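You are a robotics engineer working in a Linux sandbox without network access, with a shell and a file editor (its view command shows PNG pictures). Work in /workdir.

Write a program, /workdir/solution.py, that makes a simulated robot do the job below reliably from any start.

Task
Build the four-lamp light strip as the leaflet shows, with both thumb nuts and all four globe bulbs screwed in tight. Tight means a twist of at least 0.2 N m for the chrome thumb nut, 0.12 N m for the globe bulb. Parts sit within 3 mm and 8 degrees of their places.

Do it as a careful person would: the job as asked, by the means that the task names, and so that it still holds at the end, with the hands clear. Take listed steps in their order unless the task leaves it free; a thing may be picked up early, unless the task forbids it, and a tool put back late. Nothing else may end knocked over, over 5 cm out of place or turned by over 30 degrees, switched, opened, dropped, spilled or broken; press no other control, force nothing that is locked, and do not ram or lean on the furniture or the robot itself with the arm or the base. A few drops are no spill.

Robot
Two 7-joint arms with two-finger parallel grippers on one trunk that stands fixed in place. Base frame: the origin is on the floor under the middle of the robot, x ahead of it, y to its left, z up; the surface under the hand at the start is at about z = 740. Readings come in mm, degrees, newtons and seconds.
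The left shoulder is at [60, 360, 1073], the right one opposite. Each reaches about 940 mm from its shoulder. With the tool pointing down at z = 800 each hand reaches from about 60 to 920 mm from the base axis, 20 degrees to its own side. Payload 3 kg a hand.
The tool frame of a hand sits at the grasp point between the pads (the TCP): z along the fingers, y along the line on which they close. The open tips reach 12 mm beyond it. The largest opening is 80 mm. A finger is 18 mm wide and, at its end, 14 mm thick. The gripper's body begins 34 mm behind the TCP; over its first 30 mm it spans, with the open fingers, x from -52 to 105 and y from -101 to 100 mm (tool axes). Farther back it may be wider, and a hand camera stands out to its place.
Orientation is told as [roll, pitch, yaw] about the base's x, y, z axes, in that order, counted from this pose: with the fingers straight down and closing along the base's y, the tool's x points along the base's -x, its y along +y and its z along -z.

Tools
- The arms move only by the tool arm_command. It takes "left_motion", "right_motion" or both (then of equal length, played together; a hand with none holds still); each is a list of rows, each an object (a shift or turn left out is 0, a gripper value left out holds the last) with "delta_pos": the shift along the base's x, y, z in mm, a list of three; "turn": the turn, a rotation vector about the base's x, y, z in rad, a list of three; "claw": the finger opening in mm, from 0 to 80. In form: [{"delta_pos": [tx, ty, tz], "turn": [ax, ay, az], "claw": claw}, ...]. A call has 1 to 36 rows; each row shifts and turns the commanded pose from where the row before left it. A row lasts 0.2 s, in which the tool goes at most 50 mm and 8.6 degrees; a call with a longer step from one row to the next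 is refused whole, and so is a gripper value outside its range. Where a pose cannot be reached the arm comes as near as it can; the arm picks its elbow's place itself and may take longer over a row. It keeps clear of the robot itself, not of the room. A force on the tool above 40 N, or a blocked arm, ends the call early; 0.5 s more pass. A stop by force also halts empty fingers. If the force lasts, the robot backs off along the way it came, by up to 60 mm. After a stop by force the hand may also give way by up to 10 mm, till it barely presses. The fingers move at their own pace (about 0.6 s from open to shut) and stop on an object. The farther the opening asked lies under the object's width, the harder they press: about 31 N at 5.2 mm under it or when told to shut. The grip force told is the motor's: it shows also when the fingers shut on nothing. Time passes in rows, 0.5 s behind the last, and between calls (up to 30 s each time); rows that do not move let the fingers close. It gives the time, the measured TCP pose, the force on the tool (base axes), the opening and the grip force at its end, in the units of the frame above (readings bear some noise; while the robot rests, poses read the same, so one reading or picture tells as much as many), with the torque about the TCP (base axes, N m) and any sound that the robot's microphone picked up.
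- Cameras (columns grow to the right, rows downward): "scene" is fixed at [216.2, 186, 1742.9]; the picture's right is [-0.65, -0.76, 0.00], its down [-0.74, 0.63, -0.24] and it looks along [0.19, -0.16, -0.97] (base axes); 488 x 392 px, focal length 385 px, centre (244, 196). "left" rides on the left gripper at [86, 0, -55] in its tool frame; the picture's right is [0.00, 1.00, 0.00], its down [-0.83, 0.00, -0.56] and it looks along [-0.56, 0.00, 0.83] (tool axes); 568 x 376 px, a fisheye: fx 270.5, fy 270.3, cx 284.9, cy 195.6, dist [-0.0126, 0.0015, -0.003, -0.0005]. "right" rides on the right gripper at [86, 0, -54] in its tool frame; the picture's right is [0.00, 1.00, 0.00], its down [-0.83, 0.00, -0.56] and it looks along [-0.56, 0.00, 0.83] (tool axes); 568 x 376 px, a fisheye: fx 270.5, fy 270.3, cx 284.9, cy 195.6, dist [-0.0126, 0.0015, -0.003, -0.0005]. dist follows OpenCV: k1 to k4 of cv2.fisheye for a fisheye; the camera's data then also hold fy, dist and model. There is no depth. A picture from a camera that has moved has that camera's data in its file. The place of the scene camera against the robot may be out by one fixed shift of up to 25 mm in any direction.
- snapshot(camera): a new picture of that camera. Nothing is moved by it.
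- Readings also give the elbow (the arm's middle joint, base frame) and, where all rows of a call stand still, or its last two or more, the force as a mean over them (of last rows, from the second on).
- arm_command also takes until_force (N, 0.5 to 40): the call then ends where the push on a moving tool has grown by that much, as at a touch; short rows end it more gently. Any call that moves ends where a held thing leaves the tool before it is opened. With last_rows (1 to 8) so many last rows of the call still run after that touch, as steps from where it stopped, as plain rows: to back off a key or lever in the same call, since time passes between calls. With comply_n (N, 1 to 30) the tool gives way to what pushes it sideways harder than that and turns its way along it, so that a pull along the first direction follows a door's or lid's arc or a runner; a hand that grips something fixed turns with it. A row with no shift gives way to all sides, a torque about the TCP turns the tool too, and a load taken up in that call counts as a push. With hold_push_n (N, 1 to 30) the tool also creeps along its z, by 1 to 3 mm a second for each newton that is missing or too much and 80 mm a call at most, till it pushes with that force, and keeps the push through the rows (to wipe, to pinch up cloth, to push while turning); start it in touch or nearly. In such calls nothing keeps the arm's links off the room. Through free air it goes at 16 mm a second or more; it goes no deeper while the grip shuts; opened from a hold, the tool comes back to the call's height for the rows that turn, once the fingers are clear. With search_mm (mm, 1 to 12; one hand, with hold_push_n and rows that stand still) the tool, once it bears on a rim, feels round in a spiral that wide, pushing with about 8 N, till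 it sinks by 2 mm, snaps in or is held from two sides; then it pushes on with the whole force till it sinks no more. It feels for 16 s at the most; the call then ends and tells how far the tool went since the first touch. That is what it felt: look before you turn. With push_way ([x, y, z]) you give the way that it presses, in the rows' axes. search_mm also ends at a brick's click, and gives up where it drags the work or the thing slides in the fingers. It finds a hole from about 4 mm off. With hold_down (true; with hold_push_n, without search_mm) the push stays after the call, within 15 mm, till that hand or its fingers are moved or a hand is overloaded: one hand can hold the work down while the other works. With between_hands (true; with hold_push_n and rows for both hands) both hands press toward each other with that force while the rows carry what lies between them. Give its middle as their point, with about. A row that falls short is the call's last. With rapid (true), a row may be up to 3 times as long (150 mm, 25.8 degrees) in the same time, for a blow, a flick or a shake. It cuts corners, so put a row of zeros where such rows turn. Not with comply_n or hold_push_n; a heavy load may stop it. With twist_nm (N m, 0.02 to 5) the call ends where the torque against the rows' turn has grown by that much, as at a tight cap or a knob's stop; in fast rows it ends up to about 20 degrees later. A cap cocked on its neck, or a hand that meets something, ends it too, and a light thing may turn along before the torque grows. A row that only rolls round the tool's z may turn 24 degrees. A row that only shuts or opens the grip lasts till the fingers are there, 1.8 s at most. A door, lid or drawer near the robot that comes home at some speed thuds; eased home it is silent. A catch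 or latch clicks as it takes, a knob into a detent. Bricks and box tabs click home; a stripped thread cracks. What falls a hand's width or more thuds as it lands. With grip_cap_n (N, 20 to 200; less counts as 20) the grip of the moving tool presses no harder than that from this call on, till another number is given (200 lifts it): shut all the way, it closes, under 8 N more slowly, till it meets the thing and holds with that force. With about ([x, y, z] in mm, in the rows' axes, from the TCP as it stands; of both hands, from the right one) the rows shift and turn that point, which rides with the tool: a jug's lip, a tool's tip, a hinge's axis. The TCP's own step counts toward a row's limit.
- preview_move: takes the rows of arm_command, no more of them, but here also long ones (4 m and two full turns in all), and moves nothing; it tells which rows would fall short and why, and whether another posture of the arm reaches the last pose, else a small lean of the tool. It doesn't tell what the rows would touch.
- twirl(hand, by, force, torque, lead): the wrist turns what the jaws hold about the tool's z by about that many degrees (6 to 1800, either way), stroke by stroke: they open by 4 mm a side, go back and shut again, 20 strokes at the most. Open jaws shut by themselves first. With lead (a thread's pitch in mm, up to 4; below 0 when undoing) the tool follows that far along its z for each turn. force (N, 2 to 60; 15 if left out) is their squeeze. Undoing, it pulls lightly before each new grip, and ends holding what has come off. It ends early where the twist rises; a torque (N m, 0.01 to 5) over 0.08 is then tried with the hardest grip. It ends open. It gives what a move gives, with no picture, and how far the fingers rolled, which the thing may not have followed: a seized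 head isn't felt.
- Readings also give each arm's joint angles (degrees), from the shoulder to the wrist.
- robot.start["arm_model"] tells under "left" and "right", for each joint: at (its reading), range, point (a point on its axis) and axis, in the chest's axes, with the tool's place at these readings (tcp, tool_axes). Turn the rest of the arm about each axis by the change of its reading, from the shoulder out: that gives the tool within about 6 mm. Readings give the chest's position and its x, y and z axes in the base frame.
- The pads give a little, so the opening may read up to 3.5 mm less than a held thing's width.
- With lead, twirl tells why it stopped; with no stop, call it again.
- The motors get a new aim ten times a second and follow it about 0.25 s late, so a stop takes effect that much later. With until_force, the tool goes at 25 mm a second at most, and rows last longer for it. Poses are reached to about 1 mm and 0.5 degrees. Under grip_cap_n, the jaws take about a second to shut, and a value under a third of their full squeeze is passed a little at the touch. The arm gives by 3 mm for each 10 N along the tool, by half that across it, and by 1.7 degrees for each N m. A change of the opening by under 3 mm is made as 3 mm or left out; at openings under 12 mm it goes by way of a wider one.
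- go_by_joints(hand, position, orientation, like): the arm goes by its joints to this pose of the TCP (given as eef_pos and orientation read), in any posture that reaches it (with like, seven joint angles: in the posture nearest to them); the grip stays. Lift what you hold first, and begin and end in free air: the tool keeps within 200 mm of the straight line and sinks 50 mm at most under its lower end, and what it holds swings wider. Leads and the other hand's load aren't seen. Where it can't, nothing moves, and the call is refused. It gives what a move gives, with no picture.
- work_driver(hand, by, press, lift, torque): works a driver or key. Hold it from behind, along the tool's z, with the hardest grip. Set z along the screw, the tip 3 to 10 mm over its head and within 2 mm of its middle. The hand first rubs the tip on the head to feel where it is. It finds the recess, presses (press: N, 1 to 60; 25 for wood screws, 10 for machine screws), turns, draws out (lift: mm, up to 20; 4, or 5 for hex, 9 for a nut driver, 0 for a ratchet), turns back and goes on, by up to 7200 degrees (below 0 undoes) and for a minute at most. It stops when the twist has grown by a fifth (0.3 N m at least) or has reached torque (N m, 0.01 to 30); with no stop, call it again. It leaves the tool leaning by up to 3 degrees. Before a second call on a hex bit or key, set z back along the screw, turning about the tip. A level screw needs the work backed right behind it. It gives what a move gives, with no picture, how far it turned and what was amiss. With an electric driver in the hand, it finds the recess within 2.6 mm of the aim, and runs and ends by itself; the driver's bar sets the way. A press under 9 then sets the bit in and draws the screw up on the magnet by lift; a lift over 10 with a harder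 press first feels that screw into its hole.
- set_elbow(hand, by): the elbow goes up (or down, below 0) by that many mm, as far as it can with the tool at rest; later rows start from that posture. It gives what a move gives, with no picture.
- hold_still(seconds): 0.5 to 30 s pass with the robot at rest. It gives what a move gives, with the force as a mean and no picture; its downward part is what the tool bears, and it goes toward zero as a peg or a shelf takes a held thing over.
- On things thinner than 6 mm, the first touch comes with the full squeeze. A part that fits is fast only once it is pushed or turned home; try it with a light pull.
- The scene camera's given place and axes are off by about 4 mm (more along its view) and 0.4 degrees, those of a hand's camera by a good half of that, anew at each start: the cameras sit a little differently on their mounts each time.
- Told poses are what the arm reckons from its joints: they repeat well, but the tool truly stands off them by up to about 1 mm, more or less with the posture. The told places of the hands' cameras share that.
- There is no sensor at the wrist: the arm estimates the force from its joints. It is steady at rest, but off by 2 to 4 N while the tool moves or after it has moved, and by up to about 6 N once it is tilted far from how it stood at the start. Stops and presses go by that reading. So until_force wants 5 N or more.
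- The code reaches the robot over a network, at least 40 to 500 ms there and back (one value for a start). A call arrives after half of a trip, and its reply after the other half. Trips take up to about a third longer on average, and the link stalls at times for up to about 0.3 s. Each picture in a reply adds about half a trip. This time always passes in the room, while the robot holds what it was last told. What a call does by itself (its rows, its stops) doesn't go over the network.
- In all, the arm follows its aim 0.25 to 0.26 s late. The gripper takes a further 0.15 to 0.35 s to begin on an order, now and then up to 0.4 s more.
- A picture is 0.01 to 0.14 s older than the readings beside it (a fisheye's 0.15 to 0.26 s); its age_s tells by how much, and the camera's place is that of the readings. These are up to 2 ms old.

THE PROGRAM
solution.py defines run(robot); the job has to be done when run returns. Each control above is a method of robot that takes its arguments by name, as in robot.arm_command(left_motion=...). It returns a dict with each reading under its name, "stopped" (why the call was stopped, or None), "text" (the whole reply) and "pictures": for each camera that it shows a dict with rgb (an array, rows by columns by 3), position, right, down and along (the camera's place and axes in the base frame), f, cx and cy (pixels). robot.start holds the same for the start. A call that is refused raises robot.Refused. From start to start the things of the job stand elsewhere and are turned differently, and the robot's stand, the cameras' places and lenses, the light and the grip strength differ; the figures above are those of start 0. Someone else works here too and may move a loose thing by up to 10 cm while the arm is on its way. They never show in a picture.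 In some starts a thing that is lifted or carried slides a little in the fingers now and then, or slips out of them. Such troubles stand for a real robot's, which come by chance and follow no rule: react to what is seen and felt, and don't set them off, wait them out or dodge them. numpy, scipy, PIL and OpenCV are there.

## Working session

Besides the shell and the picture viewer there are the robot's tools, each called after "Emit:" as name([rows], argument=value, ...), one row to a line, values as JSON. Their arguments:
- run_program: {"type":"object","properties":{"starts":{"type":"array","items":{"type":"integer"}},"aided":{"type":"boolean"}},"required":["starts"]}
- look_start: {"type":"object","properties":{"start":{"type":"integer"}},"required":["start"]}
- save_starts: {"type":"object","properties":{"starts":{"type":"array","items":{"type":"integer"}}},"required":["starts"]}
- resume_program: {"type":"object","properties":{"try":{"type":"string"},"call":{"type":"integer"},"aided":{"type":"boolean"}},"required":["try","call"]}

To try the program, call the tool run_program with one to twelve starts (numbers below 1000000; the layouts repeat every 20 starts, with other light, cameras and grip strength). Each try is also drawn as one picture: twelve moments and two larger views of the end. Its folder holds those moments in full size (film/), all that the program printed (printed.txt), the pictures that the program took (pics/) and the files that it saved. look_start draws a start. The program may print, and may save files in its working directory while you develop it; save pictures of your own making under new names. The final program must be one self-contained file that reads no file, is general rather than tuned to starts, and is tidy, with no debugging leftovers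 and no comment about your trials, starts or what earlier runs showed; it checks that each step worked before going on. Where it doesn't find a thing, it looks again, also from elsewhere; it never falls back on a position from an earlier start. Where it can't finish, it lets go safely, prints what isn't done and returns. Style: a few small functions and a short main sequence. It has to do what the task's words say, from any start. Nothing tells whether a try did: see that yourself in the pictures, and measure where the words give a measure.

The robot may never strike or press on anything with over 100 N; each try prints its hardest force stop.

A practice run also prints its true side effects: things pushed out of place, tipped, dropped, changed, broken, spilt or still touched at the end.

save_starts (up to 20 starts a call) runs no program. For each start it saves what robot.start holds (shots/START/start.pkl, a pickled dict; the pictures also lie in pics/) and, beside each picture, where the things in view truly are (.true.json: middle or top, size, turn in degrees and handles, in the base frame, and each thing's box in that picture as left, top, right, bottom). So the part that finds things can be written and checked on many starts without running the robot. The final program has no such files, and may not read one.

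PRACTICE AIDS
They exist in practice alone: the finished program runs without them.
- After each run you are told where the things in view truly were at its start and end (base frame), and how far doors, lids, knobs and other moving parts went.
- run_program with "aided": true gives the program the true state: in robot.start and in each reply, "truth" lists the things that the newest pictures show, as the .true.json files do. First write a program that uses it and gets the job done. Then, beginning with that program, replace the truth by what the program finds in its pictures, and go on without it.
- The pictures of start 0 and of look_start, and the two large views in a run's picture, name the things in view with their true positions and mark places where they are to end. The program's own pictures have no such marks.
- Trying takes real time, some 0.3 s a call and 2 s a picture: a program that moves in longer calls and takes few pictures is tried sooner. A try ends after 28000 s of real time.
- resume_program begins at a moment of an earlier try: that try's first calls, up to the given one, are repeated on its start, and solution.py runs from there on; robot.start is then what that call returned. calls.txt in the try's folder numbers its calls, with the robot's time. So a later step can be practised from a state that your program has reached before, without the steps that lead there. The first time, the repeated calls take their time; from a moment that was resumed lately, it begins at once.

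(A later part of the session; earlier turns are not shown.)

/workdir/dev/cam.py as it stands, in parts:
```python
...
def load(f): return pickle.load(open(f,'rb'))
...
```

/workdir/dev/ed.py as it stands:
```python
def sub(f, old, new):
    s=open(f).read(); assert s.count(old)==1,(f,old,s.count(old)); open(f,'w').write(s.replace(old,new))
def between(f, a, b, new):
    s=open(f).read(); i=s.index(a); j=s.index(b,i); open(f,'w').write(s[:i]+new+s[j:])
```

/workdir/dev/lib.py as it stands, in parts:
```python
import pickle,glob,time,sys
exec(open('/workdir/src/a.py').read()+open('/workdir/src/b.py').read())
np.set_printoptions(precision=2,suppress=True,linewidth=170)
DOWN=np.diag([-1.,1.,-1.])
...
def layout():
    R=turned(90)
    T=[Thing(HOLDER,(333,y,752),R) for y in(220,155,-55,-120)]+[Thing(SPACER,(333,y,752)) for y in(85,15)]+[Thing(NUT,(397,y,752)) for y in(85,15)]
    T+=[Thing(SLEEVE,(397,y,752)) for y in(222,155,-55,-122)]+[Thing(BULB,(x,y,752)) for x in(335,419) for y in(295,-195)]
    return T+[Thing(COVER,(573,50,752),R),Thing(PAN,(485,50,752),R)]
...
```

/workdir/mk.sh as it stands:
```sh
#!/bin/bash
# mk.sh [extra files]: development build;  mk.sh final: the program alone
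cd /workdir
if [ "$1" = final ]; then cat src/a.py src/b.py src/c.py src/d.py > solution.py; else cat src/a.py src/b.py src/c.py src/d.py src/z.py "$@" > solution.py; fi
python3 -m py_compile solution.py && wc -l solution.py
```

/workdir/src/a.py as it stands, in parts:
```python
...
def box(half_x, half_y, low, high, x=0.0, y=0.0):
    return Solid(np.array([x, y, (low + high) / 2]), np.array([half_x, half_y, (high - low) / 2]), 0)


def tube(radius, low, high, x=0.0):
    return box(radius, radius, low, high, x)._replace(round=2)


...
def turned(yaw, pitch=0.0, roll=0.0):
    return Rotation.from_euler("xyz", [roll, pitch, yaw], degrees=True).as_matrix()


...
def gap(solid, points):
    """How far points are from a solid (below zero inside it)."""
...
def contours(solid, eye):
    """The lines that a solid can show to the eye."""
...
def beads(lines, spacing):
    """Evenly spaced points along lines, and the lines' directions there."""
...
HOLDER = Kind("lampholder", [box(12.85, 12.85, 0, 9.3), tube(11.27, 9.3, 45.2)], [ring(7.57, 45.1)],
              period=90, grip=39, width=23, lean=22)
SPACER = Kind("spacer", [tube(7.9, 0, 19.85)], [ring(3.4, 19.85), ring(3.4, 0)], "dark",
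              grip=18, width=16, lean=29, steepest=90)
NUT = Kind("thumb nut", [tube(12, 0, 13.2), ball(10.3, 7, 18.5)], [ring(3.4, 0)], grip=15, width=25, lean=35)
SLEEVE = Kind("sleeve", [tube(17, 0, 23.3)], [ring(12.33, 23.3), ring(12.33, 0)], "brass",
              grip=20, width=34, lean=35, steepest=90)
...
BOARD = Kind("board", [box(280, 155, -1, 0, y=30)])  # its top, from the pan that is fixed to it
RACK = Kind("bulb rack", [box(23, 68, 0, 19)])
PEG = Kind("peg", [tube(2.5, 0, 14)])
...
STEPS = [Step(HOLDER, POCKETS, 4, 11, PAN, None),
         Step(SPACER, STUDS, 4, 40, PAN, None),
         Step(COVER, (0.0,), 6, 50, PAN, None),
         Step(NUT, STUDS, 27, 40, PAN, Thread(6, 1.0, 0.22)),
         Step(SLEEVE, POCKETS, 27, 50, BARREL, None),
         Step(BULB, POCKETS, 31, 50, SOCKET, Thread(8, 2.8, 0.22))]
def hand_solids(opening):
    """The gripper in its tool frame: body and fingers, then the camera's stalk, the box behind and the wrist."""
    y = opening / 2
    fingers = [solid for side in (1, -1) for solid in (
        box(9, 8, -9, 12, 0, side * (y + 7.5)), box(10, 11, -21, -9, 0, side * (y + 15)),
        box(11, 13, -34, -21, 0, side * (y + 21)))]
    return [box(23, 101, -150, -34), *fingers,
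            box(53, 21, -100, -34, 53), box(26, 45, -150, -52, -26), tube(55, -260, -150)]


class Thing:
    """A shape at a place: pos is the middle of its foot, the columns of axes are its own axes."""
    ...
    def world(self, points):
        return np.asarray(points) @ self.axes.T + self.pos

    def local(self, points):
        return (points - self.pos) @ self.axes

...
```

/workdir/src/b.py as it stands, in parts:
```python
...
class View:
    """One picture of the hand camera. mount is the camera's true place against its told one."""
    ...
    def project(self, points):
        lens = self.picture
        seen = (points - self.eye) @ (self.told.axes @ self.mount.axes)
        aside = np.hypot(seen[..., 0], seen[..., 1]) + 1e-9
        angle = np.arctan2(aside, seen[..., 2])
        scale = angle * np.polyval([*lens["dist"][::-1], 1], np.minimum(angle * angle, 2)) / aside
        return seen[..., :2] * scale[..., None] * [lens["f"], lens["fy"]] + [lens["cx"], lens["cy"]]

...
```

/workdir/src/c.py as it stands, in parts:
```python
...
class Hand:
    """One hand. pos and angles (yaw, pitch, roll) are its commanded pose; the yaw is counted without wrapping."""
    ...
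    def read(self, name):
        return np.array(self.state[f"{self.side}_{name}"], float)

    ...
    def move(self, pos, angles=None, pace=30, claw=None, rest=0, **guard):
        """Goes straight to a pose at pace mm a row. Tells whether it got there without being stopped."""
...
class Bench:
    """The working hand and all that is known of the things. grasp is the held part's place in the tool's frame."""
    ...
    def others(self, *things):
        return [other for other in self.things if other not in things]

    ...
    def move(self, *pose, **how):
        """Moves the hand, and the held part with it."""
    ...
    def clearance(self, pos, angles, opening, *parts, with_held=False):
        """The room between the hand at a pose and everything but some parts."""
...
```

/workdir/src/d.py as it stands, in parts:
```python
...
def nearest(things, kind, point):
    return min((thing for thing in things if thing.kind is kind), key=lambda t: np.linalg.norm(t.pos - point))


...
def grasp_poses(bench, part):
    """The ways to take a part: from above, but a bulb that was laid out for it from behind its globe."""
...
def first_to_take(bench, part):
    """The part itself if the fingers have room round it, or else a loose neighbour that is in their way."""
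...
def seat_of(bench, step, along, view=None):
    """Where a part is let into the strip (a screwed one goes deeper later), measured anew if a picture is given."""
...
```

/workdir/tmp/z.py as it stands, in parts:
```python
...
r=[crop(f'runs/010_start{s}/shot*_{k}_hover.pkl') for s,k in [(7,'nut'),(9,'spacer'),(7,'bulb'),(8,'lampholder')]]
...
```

```bash
cd /workdir && cat > dev/t29.py <<'E'
exec(open('/workdir/dev/lib.py').read()); exec(open('/workdir/src/c.py').read()); exec(open('/workdir/src/d.py').read())
b=Bench.__new__(Bench); T=layout(); b.pan=T[-1]; b.things=T; b.loose=T[:-1]; b.board_z=752; b.held=None; b.spare_spot=np.full(3,np.inf)
b.board=Thing(BOARD,b.pan.pos,turned(90)); b.fixtures=[Thing(PEG,s.pos) for s in T if s.kind is SPACER]+[Thing(RACK,(377,y,752),turned(90)) for y in(295,-195)]
b.things=[t for t in T if t.kind not in (HOLDER,SPACER,NUT)]
t=[t for t in b.things if t.kind is SLEEVE][0]
for pos,ang,op in grasp_poses(b,t):
    tool=Thing(None,pos,turned(*ang)@DOWN); best=(99,)
    for o in b.others(t)+b.fixtures:
        pts=tool.local(o.world(o.kind.skin))
        for i,s in enumerate(hand_solids(op)):
            g=gap(s,pts)
            if g.min()<best[0]: best=(round(g.min(),1),o.kind.name,o.pos,i,pts[g.argmin()])
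    print(ang[0],best)
E
python3 dev/t29.py; ls runs | tail -8; ls runs/035* | head; grep -h "lower" runs/035*/*/log.txt 2>/dev/null | head -3
```

```text
-180.0 (np.float64(-15.3), 'bulb', array([419., 295., 752.]), 0, array([  6.14, -71.24, -49.28]))
-165.0 (np.float64(-5.8), 'bulb', array([419., 295., 752.]), 0, array([ 17.16, -64.72, -39.98]))
-150.0 (np.float64(-15.3), 'bulb', array([335., 295., 752.]), 0, array([ -4.34, -84.77, -49.28]))
-135.0 (np.float64(-16.9), 'bulb', array([335., 295., 752.]), 0, array([  4.93, -84.05, -52.08]))
-120.0 (np.float64(-16.7), 'bulb', array([419., 295., 752.]), 7, array([ 70.71,  -4.34, -51.01]))
-105.0 (np.float64(-20.6), 'bulb', array([419., 295., 752.]), 7, array([ 77.81,  -0.42, -54.8 ]))
-90.0 (np.float64(-14.9), 'bulb', array([419., 295., 752.]), 7, array([ 71.24,   6.14, -49.28]))
-75.0 (np.float64(-3.8), 'bulb', array([419., 295., 752.]), 7, array([ 64.72,  17.16, -39.98]))
-60.0 (np.float64(-16.4), 'bulb', array([335., 295., 752.]), 7, array([ 89.16,  -4.6 , -51.01]))
-45.0 (np.float64(-18.7), 'bulb', array([335., 295., 752.]), 7, array([ 86.68,   1.92, -52.67]))
-30.0 (np.float64(-17.3), 'bulb', array([419., 295., 752.]), 0, array([  5.69,  74.02, -52.08]))
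-15.0 (np.float64(-20.8), 'bulb', array([419., 295., 752.]), 0, array([ -0.76,  73.43, -54.8 ]))
0.0 (np.float64(-15.3), 'bulb', array([419., 295., 752.]), 0, array([ -6.14,  71.24, -49.28]))
15.0 (np.float64(-5.8), 'bulb', array([419., 295., 752.]), 0, array([-17.16,  64.72, -39.98]))
30.0 (np.float64(-15.3), 'bulb', array([335., 295., 752.]), 0, array([  4.34,  84.77, -49.28]))
45.0 (np.float64(-16.9), 'bulb', array([335., 295., 752.]), 0, array([ -4.93,  84.05, -52.08]))
032_start8
033_start8
034_start8
035_start23
035_start24
035_start35
035_start37
036_start35
runs/035_start23:
calls.txt
film
film.png
log.txt
pics
printed.txt
solution.py
v000.pkl
v001.pkl
```

```bash
cd /workdir && python3 - <<'E'
import pickle,glob
f=sorted(glob.glob('shots/*/start.pkl'))[0]
s=pickle.load(open(f,'rb'))
import pprint
pprint.pprint(s['arm_model']['left'],width=200)
E
grep -n "sleeve" runs/035_start37/log.txt | head -5; awk '/DONE sleeve 52.5/,/DONE sleeve 157.5/' runs/035_start37/log.txt | cut -c1-220 | tail -32
```

```text
{'at': [0.22, -5.39, 3.3, 121.39, 0.36, 64.0, 3.31],
 'axis': [[0.0, 0.0, -1.0], [0.0038, 1.0, 0.0], [0.0939, -0.0004, -0.9956], [0.0611, 0.9981, 0.0054], [-0.8972, 0.0526, 0.4385], [0.0583, 0.9983, -0.0003], [0.0001, 0.0003, 1.0]],
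 'point': [[60.0, 360.0, 0.0], [60.0, 360.0, 0.0], [30.3, 360.1, 314.6], [112.3, 355.1, 322.3], [492.9, 332.3, 228.1], [492.9, 332.3, 228.1], [580.7, 327.1, 121.1]],
 'range': [[-164.0, 164.0], [-99.0, 99.0], [-164.0, 164.0], [6.0, 174.0], [-164.0, 164.0], [-33.0, 179.0], [-209.0, 119.0]],
 'slides': [False, False, False, False, False, False, False],
 'tcp': [580.7, 327.1, 21.1],
 'tool_axes': [[-1.0, 0.0007, 0.0001], [0.0007, 1.0, -0.0003], [-0.0001, -0.0003, -1.0]]}
7:  17.1   search 2s [('0.67', 'sleeve [397.43 156.25 752.34] yaw 0.11 tilt 0.0'), ('0.65', 'sleeve [398.02 222.77 753.38] yaw 0.28 tilt 0.0'), ('0.63', 'sleeve [396.7  -53.89 752.11] yaw -1.34 tilt 0.0'), ('0.62', 'sleeve [ 396.5 -120.8  752.4] yaw 0.19 tilt 0.0')]
191: 703.3   measure True sleeve [396.08 -55.39 750.92] yaw -1.38 tilt 0.0 [0.63 1.  ] 
193: 706.6   measure True sleeve [396.32 -55.53 750.92] yaw -1.38 tilt 0.0 [0.59 1.  ] 
198: 717.9   grasp [ 0.31 -0.06 20.48] axis [  0.02  -0.02 -57.3 ] sleeve [483.29  -3.14 816.91] yaw -0.08 tilt 0.4 [0.72 0.74] 
199: 717.9   seat sleeve [482.86  -2.65 777.92] yaw 89.71 tilt 0.0
 779.6   hold 32.2 [-0.04  0.   20.68]
 786.8 look 55 [ 483.3 -106.9  837.4] [-0.3 -0.2 29.3] cmd [ 483.07 -107.17  837.52] [29.43 -0.14 -0.12]
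 786.8   follow back pan [484.22  50.14 750.92] yaw 89.70 tilt 0.0
 786.8   grasp [-0.01 -0.07 20.41] axis [ -0.09   0.   -57.3 ] sleeve [ 483.46 -107.02  816.99] yaw 104.95 tilt 0.3 [0.7  0.75] 
 786.8   seat sleeve [ 482.4  -107.98  777.92] yaw 89.70 tilt 0.0
 792.2   lower 795.8 False [ 482.5 -107.7  798.7] F [0.1 0.8 1.1] stopped in row 11 (left hand): the force on the tool changed by as much as was asked; the commanded pose now l
 792.2   inserted True
 795.7 look 56 [ 482.3 -107.7  853. ] [-0.3 -0.2 29.3] cmd [ 482.33 -107.94  853.7 ] [29.05 -0.09  0.  ]
 795.7   follow back pan [484.28  50.12 750.92] yaw 89.75 tilt 0.0
 795.7   measure True sleeve [ 482.9  -107.9   777.92] yaw 104.99 tilt 0.0 [0.58 0.82] 
 795.7 DONE sleeve -157.5 real 40s
 795.7   joints [ 34.7  31.6  13.9 109.4 -11.5  40.   84.6] 
 800.7 look 57 [485.6 208.4 854.8] [ 0.  -0.3  0. ] cmd [485.56 208.02 854.87] [ 0.   -0.12  0.  ]
 800.7   follow back pan [484.21  50.01 750.92] yaw 90.02 tilt 0.0
 800.7   sight lampholder [483.98 207.58 754.92] yaw 90.15 tilt 0.0 
 806.5 look 58 [396.1 222.9 839. ] [  0.   0. -75.] cmd [396.25 222.44 839.13] [-75.   0.   0.]
 806.5   follow back pan [484.8   49.89 750.92] yaw 90.06 tilt 0.0
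 806.5   measure True sleeve [396.58 221.97 750.92] yaw 0.34 tilt 0.0 [0.74 1.  ] 
 809.7 look 59 [397.1 222.9 797.6] [  0.   0. -75.] cmd [396.58 221.97 798.22] [-75.   0.   0.]
 809.7   measure True sleeve [396.56 222.09 750.92] yaw 0.34 tilt 0.0 [0.67 1.  ] 
 813.8   lower 770.9 True [397.3 222.3 770.8] F [-0.9  1.3  2.4] 
 815.7   hold 32.1 [-0.11 -0.   19.88]
 821.2 look 60 [484.6 207.8 836.1] [  0.3   0.  -30.5] cmd [484.47 207.63 836.52] [-30.37   0.     0.12]
 821.2   follow back pan [484.33  50.07 750.92] yaw 89.72 tilt 0.0
 821.2   grasp [-0.12 -0.22 19.41] axis [ -0.01  -0.02 -57.3 ] sleeve [484.64 207.64 816.69] yaw 44.84 tilt 0.3 [0.76 0.75] 
 821.2   seat sleeve [484.95 207.7  777.92] yaw 89.72 tilt 0.0
 826.7   lower 794.8 False [485.  207.8 797.7] F [ 1.  -0.4  0.7] stopped in row 11 (left hand): the force on the tool changed by as much as was asked; the commanded pose now l
 826.7   inserted True
 830.4 look 61 [484.8 207.8 852.5] [  0.    0.2 -30.6] cmd [484.96 207.96 852.7 ] [-30.63  -0.01  -0.02]
 830.4   follow back pan [484.26  50.44 750.92] yaw 89.52 tilt 0.0
 830.4   measure True sleeve [485.55 207.89 777.92] yaw 45.05 tilt 0.0 [0.64 0.82] 
 830.4 DONE sleeve 157.5 real 43s
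```

```bash
cd /workdir && ls runs/035_start37/film && python3 -c "
from PIL import Image
import glob
for f in sorted(glob.glob('runs/035_start37/film/*')): print(f, Image.open(f).size)
"
```

```text
00_0s.png
01_48s.png
02_81s.png
03_104s.png
04_135s.png
05_174s.png
06_228s.png
07_281s.png
08_471s.png
09_666s.png
10_938s.png
11_1288s.png
runs/035_start37/film/00_0s.png (640, 400)
runs/035_start37/film/01_48s.png (640, 400)
runs/035_start37/film/02_81s.png (640, 400)
runs/035_start37/film/03_104s.png (640, 400)
runs/035_start37/film/04_135s.png (640, 400)
runs/035_start37/film/05_174s.png (640, 400)
runs/035_start37/film/06_228s.png (640, 400)
runs/035_start37/film/07_281s.png (640, 400)
runs/035_start37/film/08_471s.png (640, 400)
runs/035_start37/film/09_666s.png (640, 400)
runs/035_start37/film/10_938s.png (640, 400)
runs/035_start37/film/11_1288s.png (640, 400)
```

View /workdir/runs/035_start37/film.png

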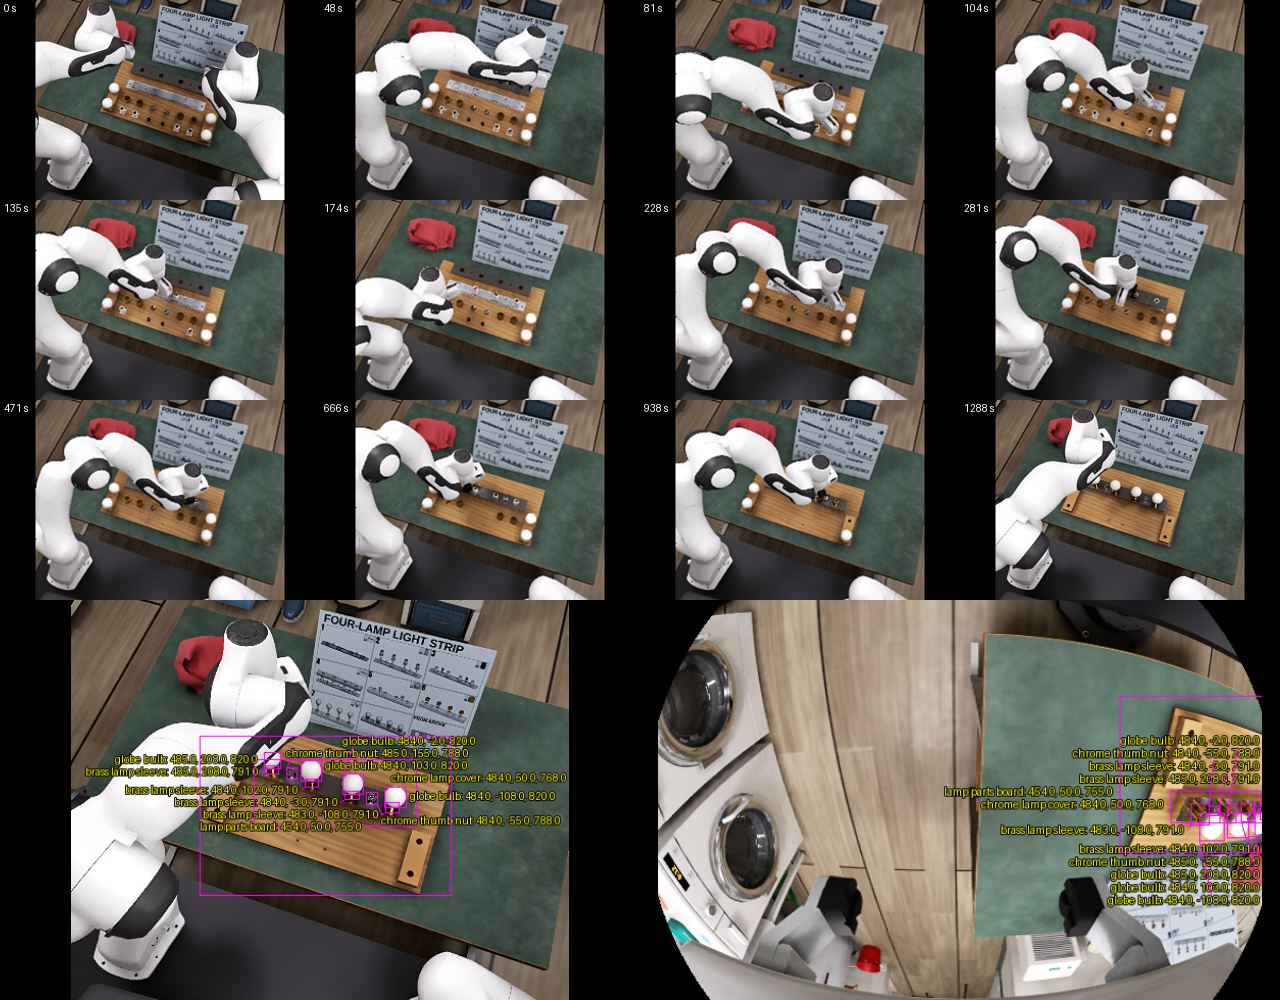

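```bash
cd /workdir && cat > dev/e_hand.py <<'E'

def run(robot):
    L, R = Hand(robot, 'left'), Hand(robot, 'right')
    L.move([520, 200, 1000], [0, 0, 0])
    R.move([480, -200, 1100], [70, -55, 0])
    R.move([480, -60, 1090], [80, -55, 0], rest=3)
    for i, yaw in enumerate((0, -45, 45, 80)):
        L.move([520, 200, 1000], [yaw, 0, 0], rest=3)
        rep = robot.snapshot(camera='right'); d = dict(rep['pictures']['right']); d['state'] = {k: x for k, x in L.state.items() if k != 'pictures'}
        pickle.dump(d, open('h%d.pkl' % i, 'wb'))
E
./mk.sh dev/e_hand.py
```

```text
1173 solution.py
```

Emit:
run_program(starts=[0])

```text
start 0: the program ran to its end; ended at 18 s after 11 calls; force stops 0; side effects: none; picture: runs/037_start0/film.png
truly, at the start (base frame, mm): porcelain lampholder middle [333.0, 220.0, 775.0], turned -90.0 degrees; brass lamp sleeve middle [397.0, 222.0, 764.0], turned -90.0 degrees; porcelain lampholder middle [333.0, 155.0, 775.0], turned -90.0 degrees; brass lamp sleeve middle [397.0, 155.0, 764.0], turned -90.0 degrees; porcelain lampholder middle [333.0, -55.0, 775.0], turned -90.0 degrees; brass lamp sleeve middle [397.0, -55.0, 764.0], turned -90.0 degrees; porcelain lampholder middle [333.0, -120.0, 775.0], turned -90.0 degrees; brass lamp sleeve middle [397.0, -122.0, 764.0], turned -90.0 degrees; black spacer middle [333.0, 85.0, 762.0], turned -90.0 degrees; black spacer middle [333.0, 15.0, 762.0], turned -90.0 degrees; chrome lamp cover middle [573.0, 50.0, 762.0], turned -90.0 degrees; chrome thumb nut middle [397.0, 85.0, 761.0], turned -90.0 degrees; chrome thumb nut middle [397.0, 15.0, 761.0], turned -90.0 degrees; globe bulb middle [335.0, 295.0, 789.0], turned -90.0 degrees; globe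 bulb middle [419.0, 295.0, 789.0], turned -90.0 degrees; globe bulb middle [335.0, -195.0, 789.0], turned -90.0 degrees
truly, at the end (base frame, mm): porcelain lampholder middle [333.0, 220.0, 775.0], turned -90.0 degrees; brass lamp sleeve middle [397.0, 222.0, 764.0], turned -90.0 degrees; porcelain lampholder middle [333.0, 155.0, 775.0], turned -90.0 degrees; brass lamp sleeve middle [397.0, 155.0, 764.0], turned -90.0 degrees; porcelain lampholder middle [333.0, -55.0, 775.0], turned -90.0 degrees; brass lamp sleeve middle [397.0, -55.0, 764.0], turned -90.0 degrees; porcelain lampholder middle [333.0, -120.0, 775.0], turned -90.0 degrees; brass lamp sleeve middle [397.0, -122.0, 764.0], turned -90.0 degrees; black spacer middle [333.0, 85.0, 762.0], turned -90.0 degrees; black spacer middle [333.0, 15.0, 762.0], turned -90.0 degrees; chrome lamp cover middle [573.0, 50.0, 762.0], turned -90.0 degrees; chrome thumb nut middle [397.0, 85.0, 761.0], turned -90.0 degrees; chrome thumb nut middle [397.0, 15.0, 761.0], turned -90.0 degrees; globe bulb middle [335.0, 295.0, 789.0], turned -90.0 degrees; globe bulb middle [419.0, 295.0, 789.0], turned -90.0 degrees; globe bulb middle [335.0, -195.0, 789.0], turned -90.0 degrees
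```

```bash
cd /workdir && cat > dev/t30.py <<'E'
exec(open('/workdir/dev/lib.py').read())
ims=[]
for i in range(4):
    p=pickle.load(open('runs/037_start0/h%d.pkl'%i,'rb')); st=p['state']
    far=Thing(None,[0,0,5000]); v=View(p,far,80,Thing(None,np.zeros(3)))
    tool=Thing(None,st['left_eef_pos'],turned(*st['left_orientation'][::-1])@DOWN)
    sc=4; im=cv2.resize(p['rgb'],None,fx=sc,fy=sc,interpolation=cv2.INTER_CUBIC)
    for s in hand_solids(80)[7:8]+hand_solids(80)[:1]+hand_solids(80)[8:9]:
        for l in contours(s,tool.local(v.eye)):
            pts=tool.world(beads([l],3)[0])
            for u in v.project(pts): cv2.circle(im,tuple(np.round((u+.5)*sc-.5).astype(int)),1,(0,255,0),-1)
    u=v.project(tool.world([20,0,-50.]))*sc
    ims.append(cv2.getRectSubPix(im,(900,640),(int(u[0]),int(u[1])))[::-1,::-1,::-1])
cv2.imwrite('m.png',np.vstack([np.hstack(ims[:2]),np.hstack(ims[2:])]))
E
python3 dev/t30.py
```

```text
(no output)
```

View /workdir/m.png

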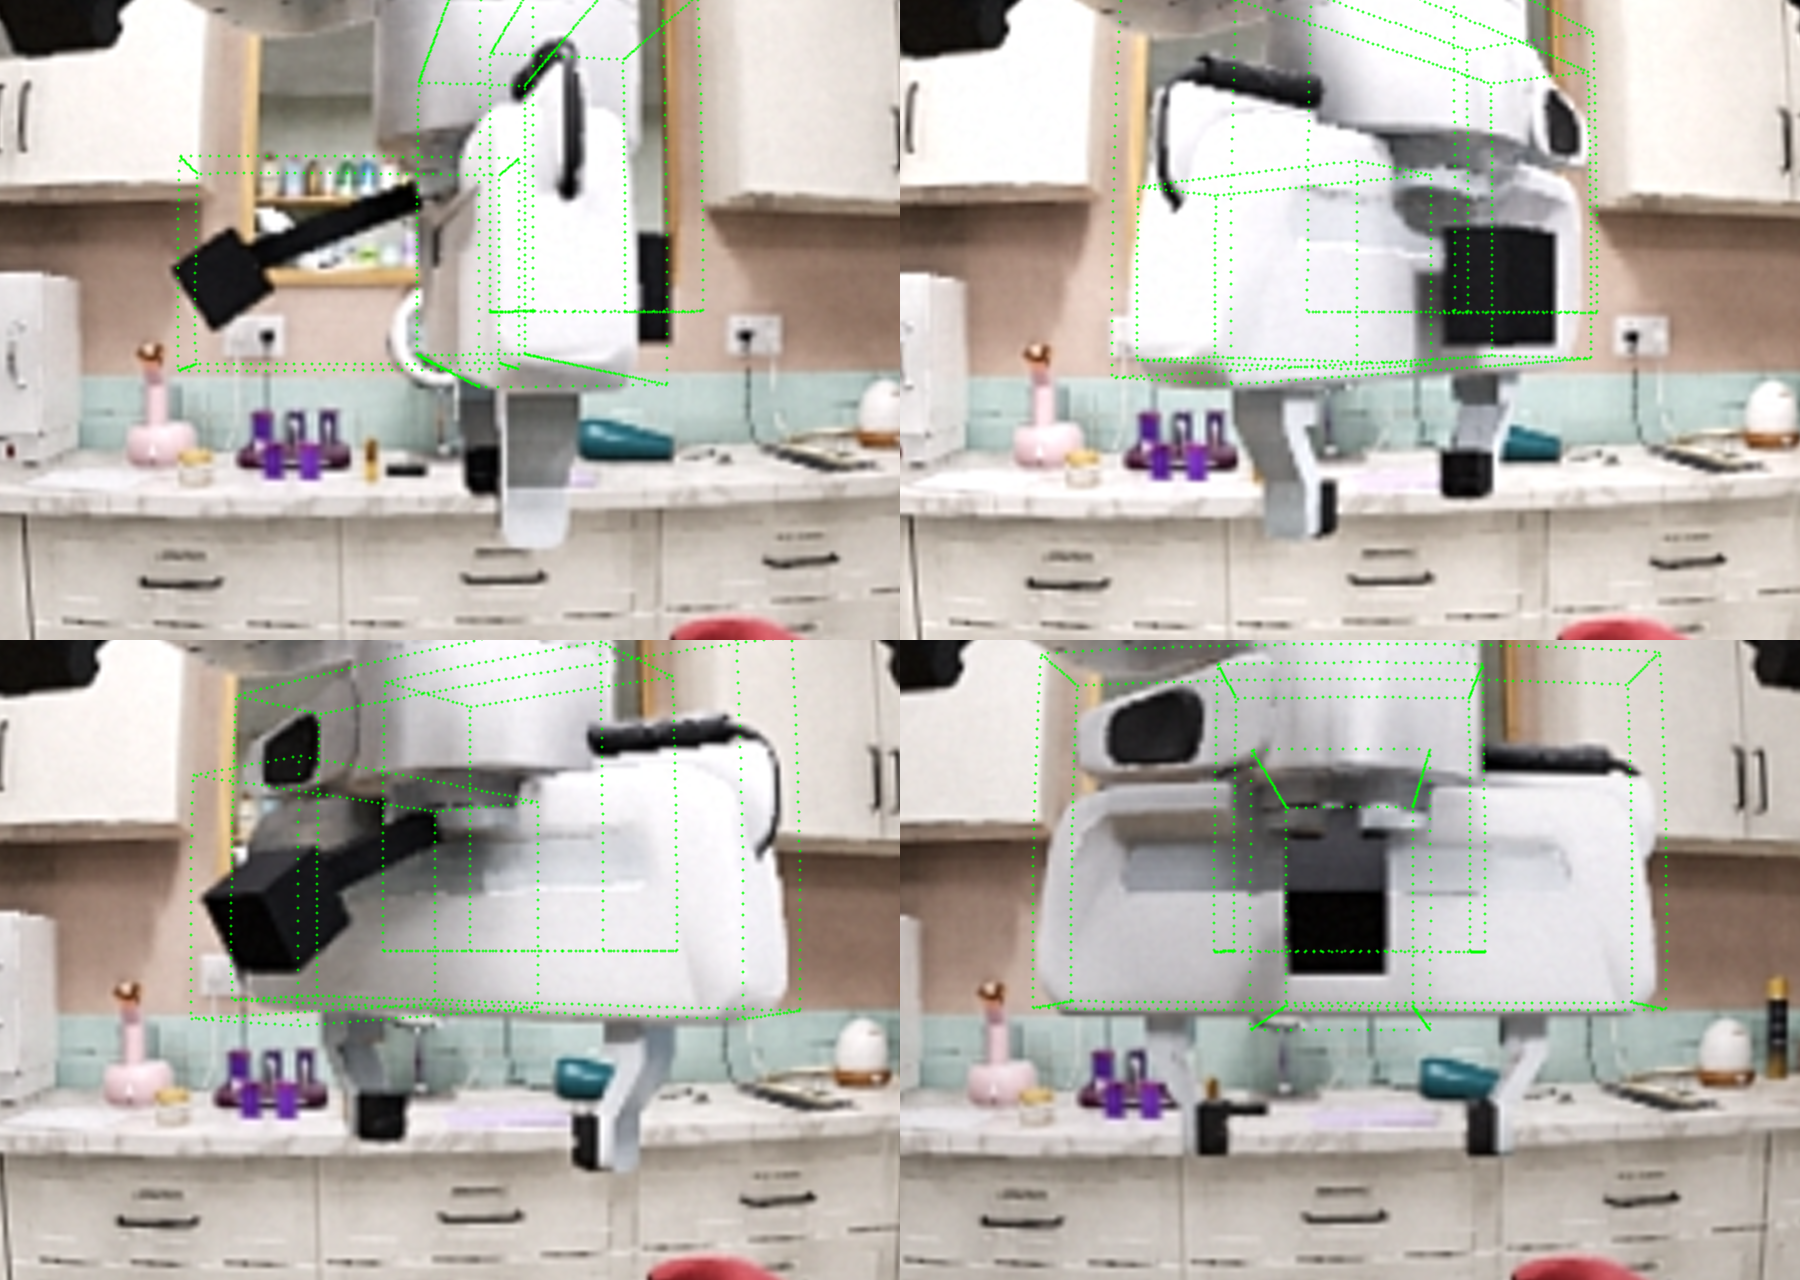

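```bash
cd /workdir && python3 - <<'E'
exec(open('dev/ed.py').read())
sub('src/a.py',"box(53, 21, -100, -34, 53), box(26, 45, -150, -52, -26), tube(55, -260, -150)]","box(53, 14, -100, -44, 53), box(26, 20, -100, -42, -26), tube(50, -260, -100)]")
E
sed -i 's/hand_solids(80)\[7:8\]+hand_solids(80)\[:1\]+hand_solids(80)\[8:9\]/hand_solids(80)[7:]/' dev/t30.py; python3 dev/t30.py; python3 dev/t29.py; python3 dev/t28.py
```

```text
-180.0 (np.float64(-15.3), 'bulb', array([419., 295., 752.]), 0, array([  6.14, -71.24, -49.28]))
-165.0 (np.float64(-5.8), 'bulb', array([419., 295., 752.]), 0, array([ 17.16, -64.72, -39.98]))
-150.0 (np.float64(-15.3), 'bulb', array([335., 295., 752.]), 0, array([ -4.34, -84.77, -49.28]))
-135.0 (np.float64(-16.9), 'bulb', array([335., 295., 752.]), 0, array([  4.93, -84.05, -52.08]))
-120.0 (np.float64(-10.8), 'bulb', array([335., 295., 752.]), 0, array([ 12.18, -88.24, -44.89]))
-105.0 (np.float64(-10.8), 'bulb', array([419., 295., 752.]), 7, array([ 73.43,   0.76, -54.8 ]))
-90.0 (np.float64(-5.4), 'bulb', array([419., 295., 752.]), 7, array([ 71.08,   8.56, -51.01]))
-75.0 (np.float64(4.9), 'bulb', array([419., 295., 752.]), 7, array([ 64.72,  18.75, -43.03]))
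-60.0 (np.float64(-8.1), 'bulb', array([335., 295., 752.]), 7, array([ 94.42,  -5.44, -52.08]))
-45.0 (np.float64(-10.0), 'bulb', array([335., 295., 752.]), 7, array([ 92.36,   1.58, -54.02]))
-30.0 (np.float64(-17.3), 'bulb', array([419., 295., 752.]), 0, array([  5.69,  74.02, -52.08]))
-15.0 (np.float64(-20.8), 'bulb', array([419., 295., 752.]), 0, array([ -0.76,  73.43, -54.8 ]))
0.0 (np.float64(-15.3), 'bulb', array([419., 295., 752.]), 0, array([ -6.14,  71.24, -49.28]))
15.0 (np.float64(-5.8), 'bulb', array([419., 295., 752.]), 0, array([-17.16,  64.72, -39.98]))
30.0 (np.float64(-15.3), 'bulb', array([335., 295., 752.]), 0, array([  4.34,  84.77, -49.28]))
45.0 (np.float64(-16.9), 'bulb', array([335., 295., 752.]), 0, array([ -4.93,  84.05, -52.08]))
sleeve [397. 222. 752.] 4.9
sleeve [397. 155. 752.] 23.1
sleeve [397. -55. 752.] 23.1
sleeve [ 397. -122.  752.] 4.7
[358.07 244.67 764.85] -33.690067525979785 -13.793345549042796
lampholder Counter({'new ok': np.int64(43), 'old ok': np.int64(35), 'moved': 16, 'stuck': np.int64(1)})
[352.89 240.38 759.9 ] 108.43494882292201 -5.770570766541788
[355.77 202.97 759.9 ] -143.9726266148964 -3.205561144092279
spacer Counter({'new ok': np.int64(39), 'old ok': np.int64(29), 'moved': 19, 'stuck': np.int64(2)})
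```

View /workdir/m.png

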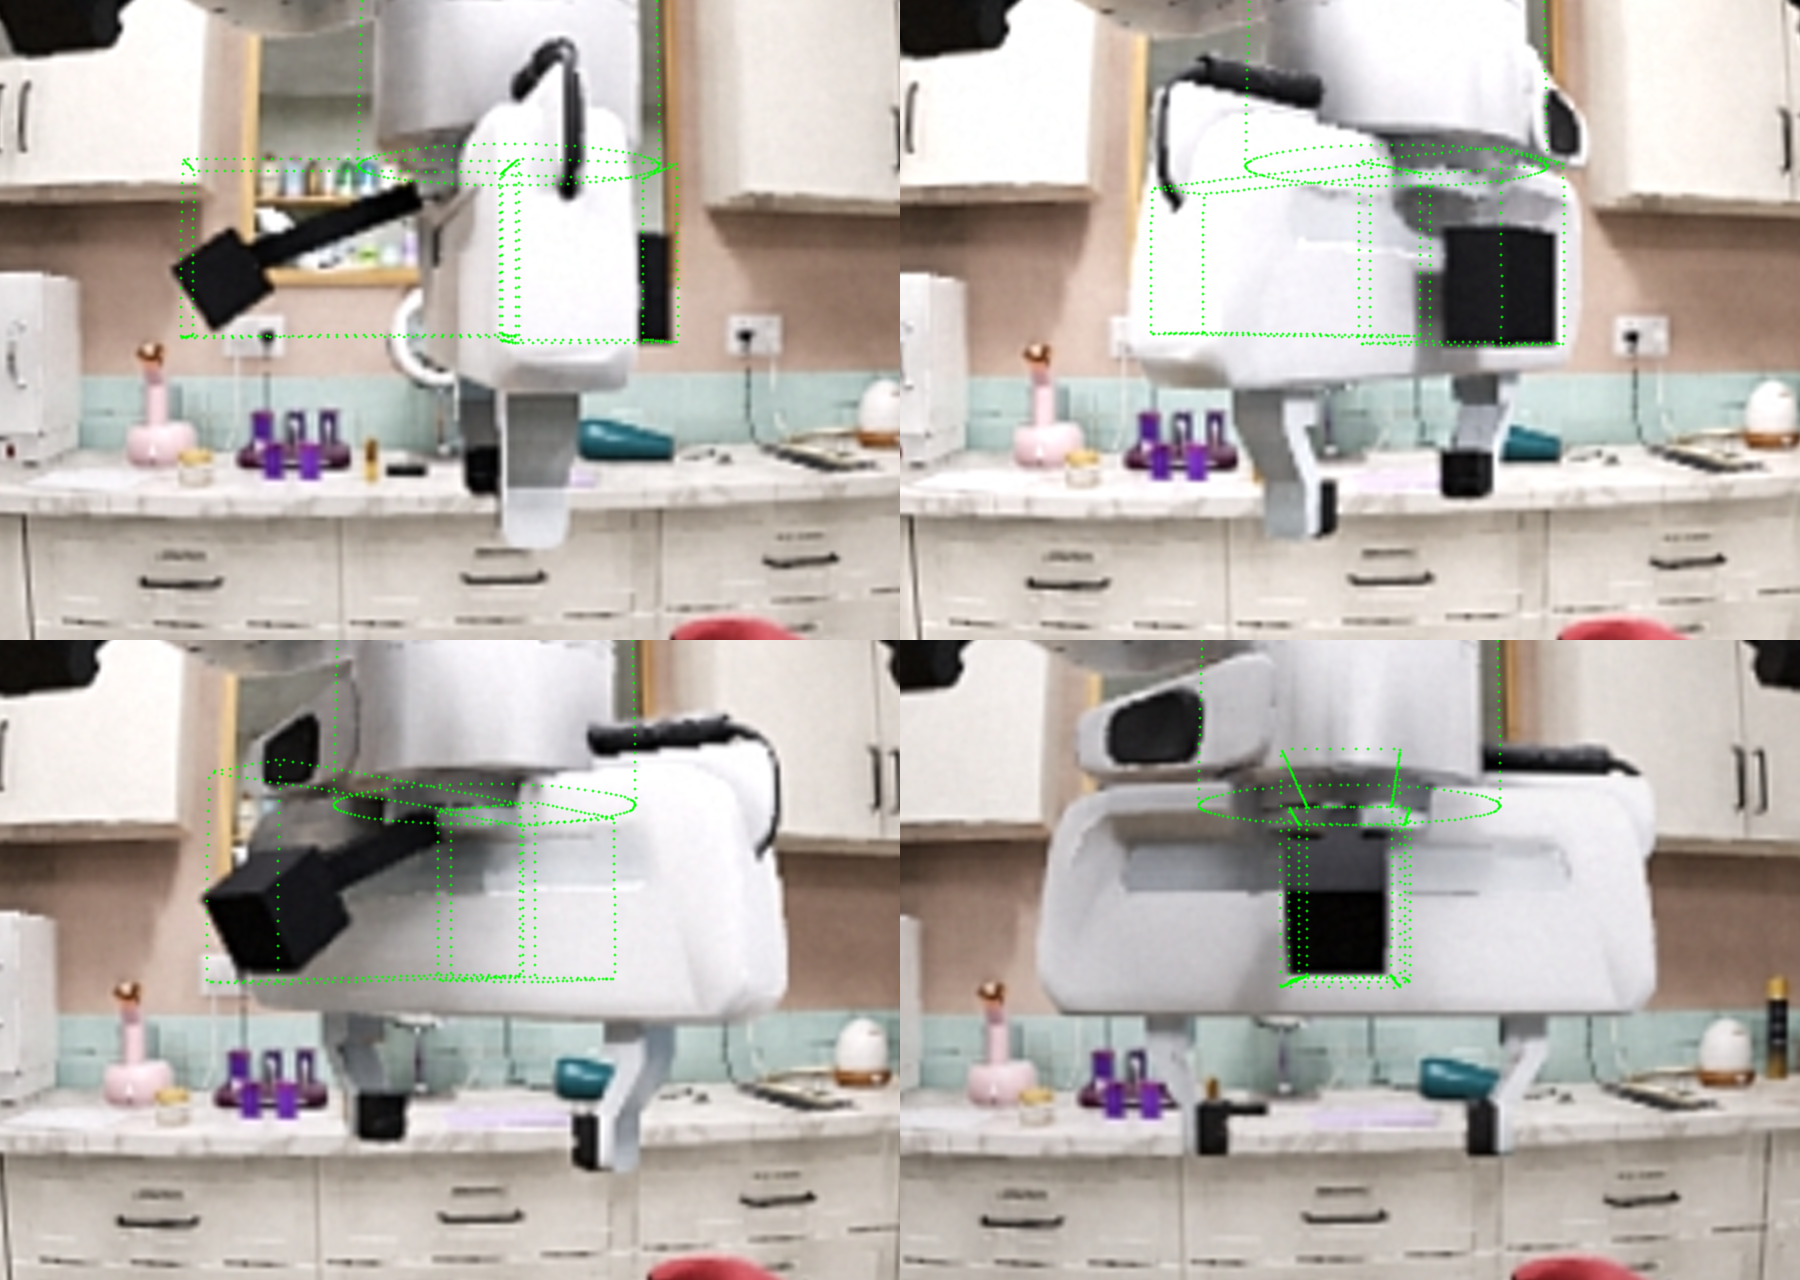

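```bash
cd /workdir && cat > dev/t31.py <<'E'
exec(open('/workdir/dev/lib.py').read()); exec(open('/workdir/src/c.py').read()); exec(open('/workdir/src/d.py').read())
b=Bench.__new__(Bench); T=layout(); b.pan=T[-1]; b.things=T; b.loose=T[:-1]; b.board_z=752; b.held=None; b.spare_spot=np.full(3,np.inf)
b.board=Thing(BOARD,b.pan.pos,turned(90)); b.fixtures=[Thing(PEG,s.pos) for s in T if s.kind is SPACER]+[Thing(RACK,(377,y,752),turned(90)) for y in(295,-195)]
for step in STEPS:
    for along in step.places:
        seat=seat_of(b,step,along); p=nearest(b.loose,step.kind,seat.pos); t0=time.time()
        f=first_to_take(b,p); dt=time.time()-t0
        poses=grasp_poses(b,p); r=np.array([b.clearance(*q,p) for q in poses])
        m=np.minimum(r,5)+np.minimum(r,12)/10-np.abs([q[1][0] for q in poses])/120; i=m.argmax()
        print(p.kind.name,p.pos,f is p,'yaw',poses[i][1][0],'room %.1f'%r[i],'%.2fs'%dt)
        p.pos,p.axes=seat.pos,seat.axes; b.loose.remove(p)
E
python3 dev/t31.py; ./mk.sh
```

```text
lampholder [333. -55. 752.] True yaw -30.0 room 13.7 0.01s
lampholder [333. 155. 752.] True yaw -30.0 room 13.7 0.01s
lampholder [ 333. -120.  752.] True yaw -45.0 room 13.9 0.02s
lampholder [333. 220. 752.] True yaw 45.0 room 13.9 0.02s
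spacer [333.  15. 752.] True yaw 0.0 room 14.0 0.01s
spacer [333.  85. 752.] True yaw 0.0 room 14.0 0.01s
cover [573.  50. 752.] True yaw -90.0 room 9.7 0.01s
thumb nut [397.  15. 752.] True yaw 30.0 room 11.3 0.01s
thumb nut [397.  85. 752.] True yaw -30.0 room 11.3 0.01s
sleeve [397. -55. 752.] True yaw -30.0 room 9.2 0.01s
sleeve [397. 155. 752.] True yaw -30.0 room 9.2 0.01s
sleeve [ 397. -122.  752.] True yaw -120.0 room 4.7 0.04s
sleeve [397. 222. 752.] True yaw -75.0 room 4.9 0.06s
bulb [ 419. -195.  752.] True yaw 0.0 room 19.2 0.01s
bulb [419. 295. 752.] True yaw 0.0 room 19.2 0.01s
bulb [ 335. -195.  752.] True yaw 0.0 room 21.7 0.01s
bulb [335. 295. 752.] True yaw 0.0 room 21.7 0.01s
1163 solution.py
```

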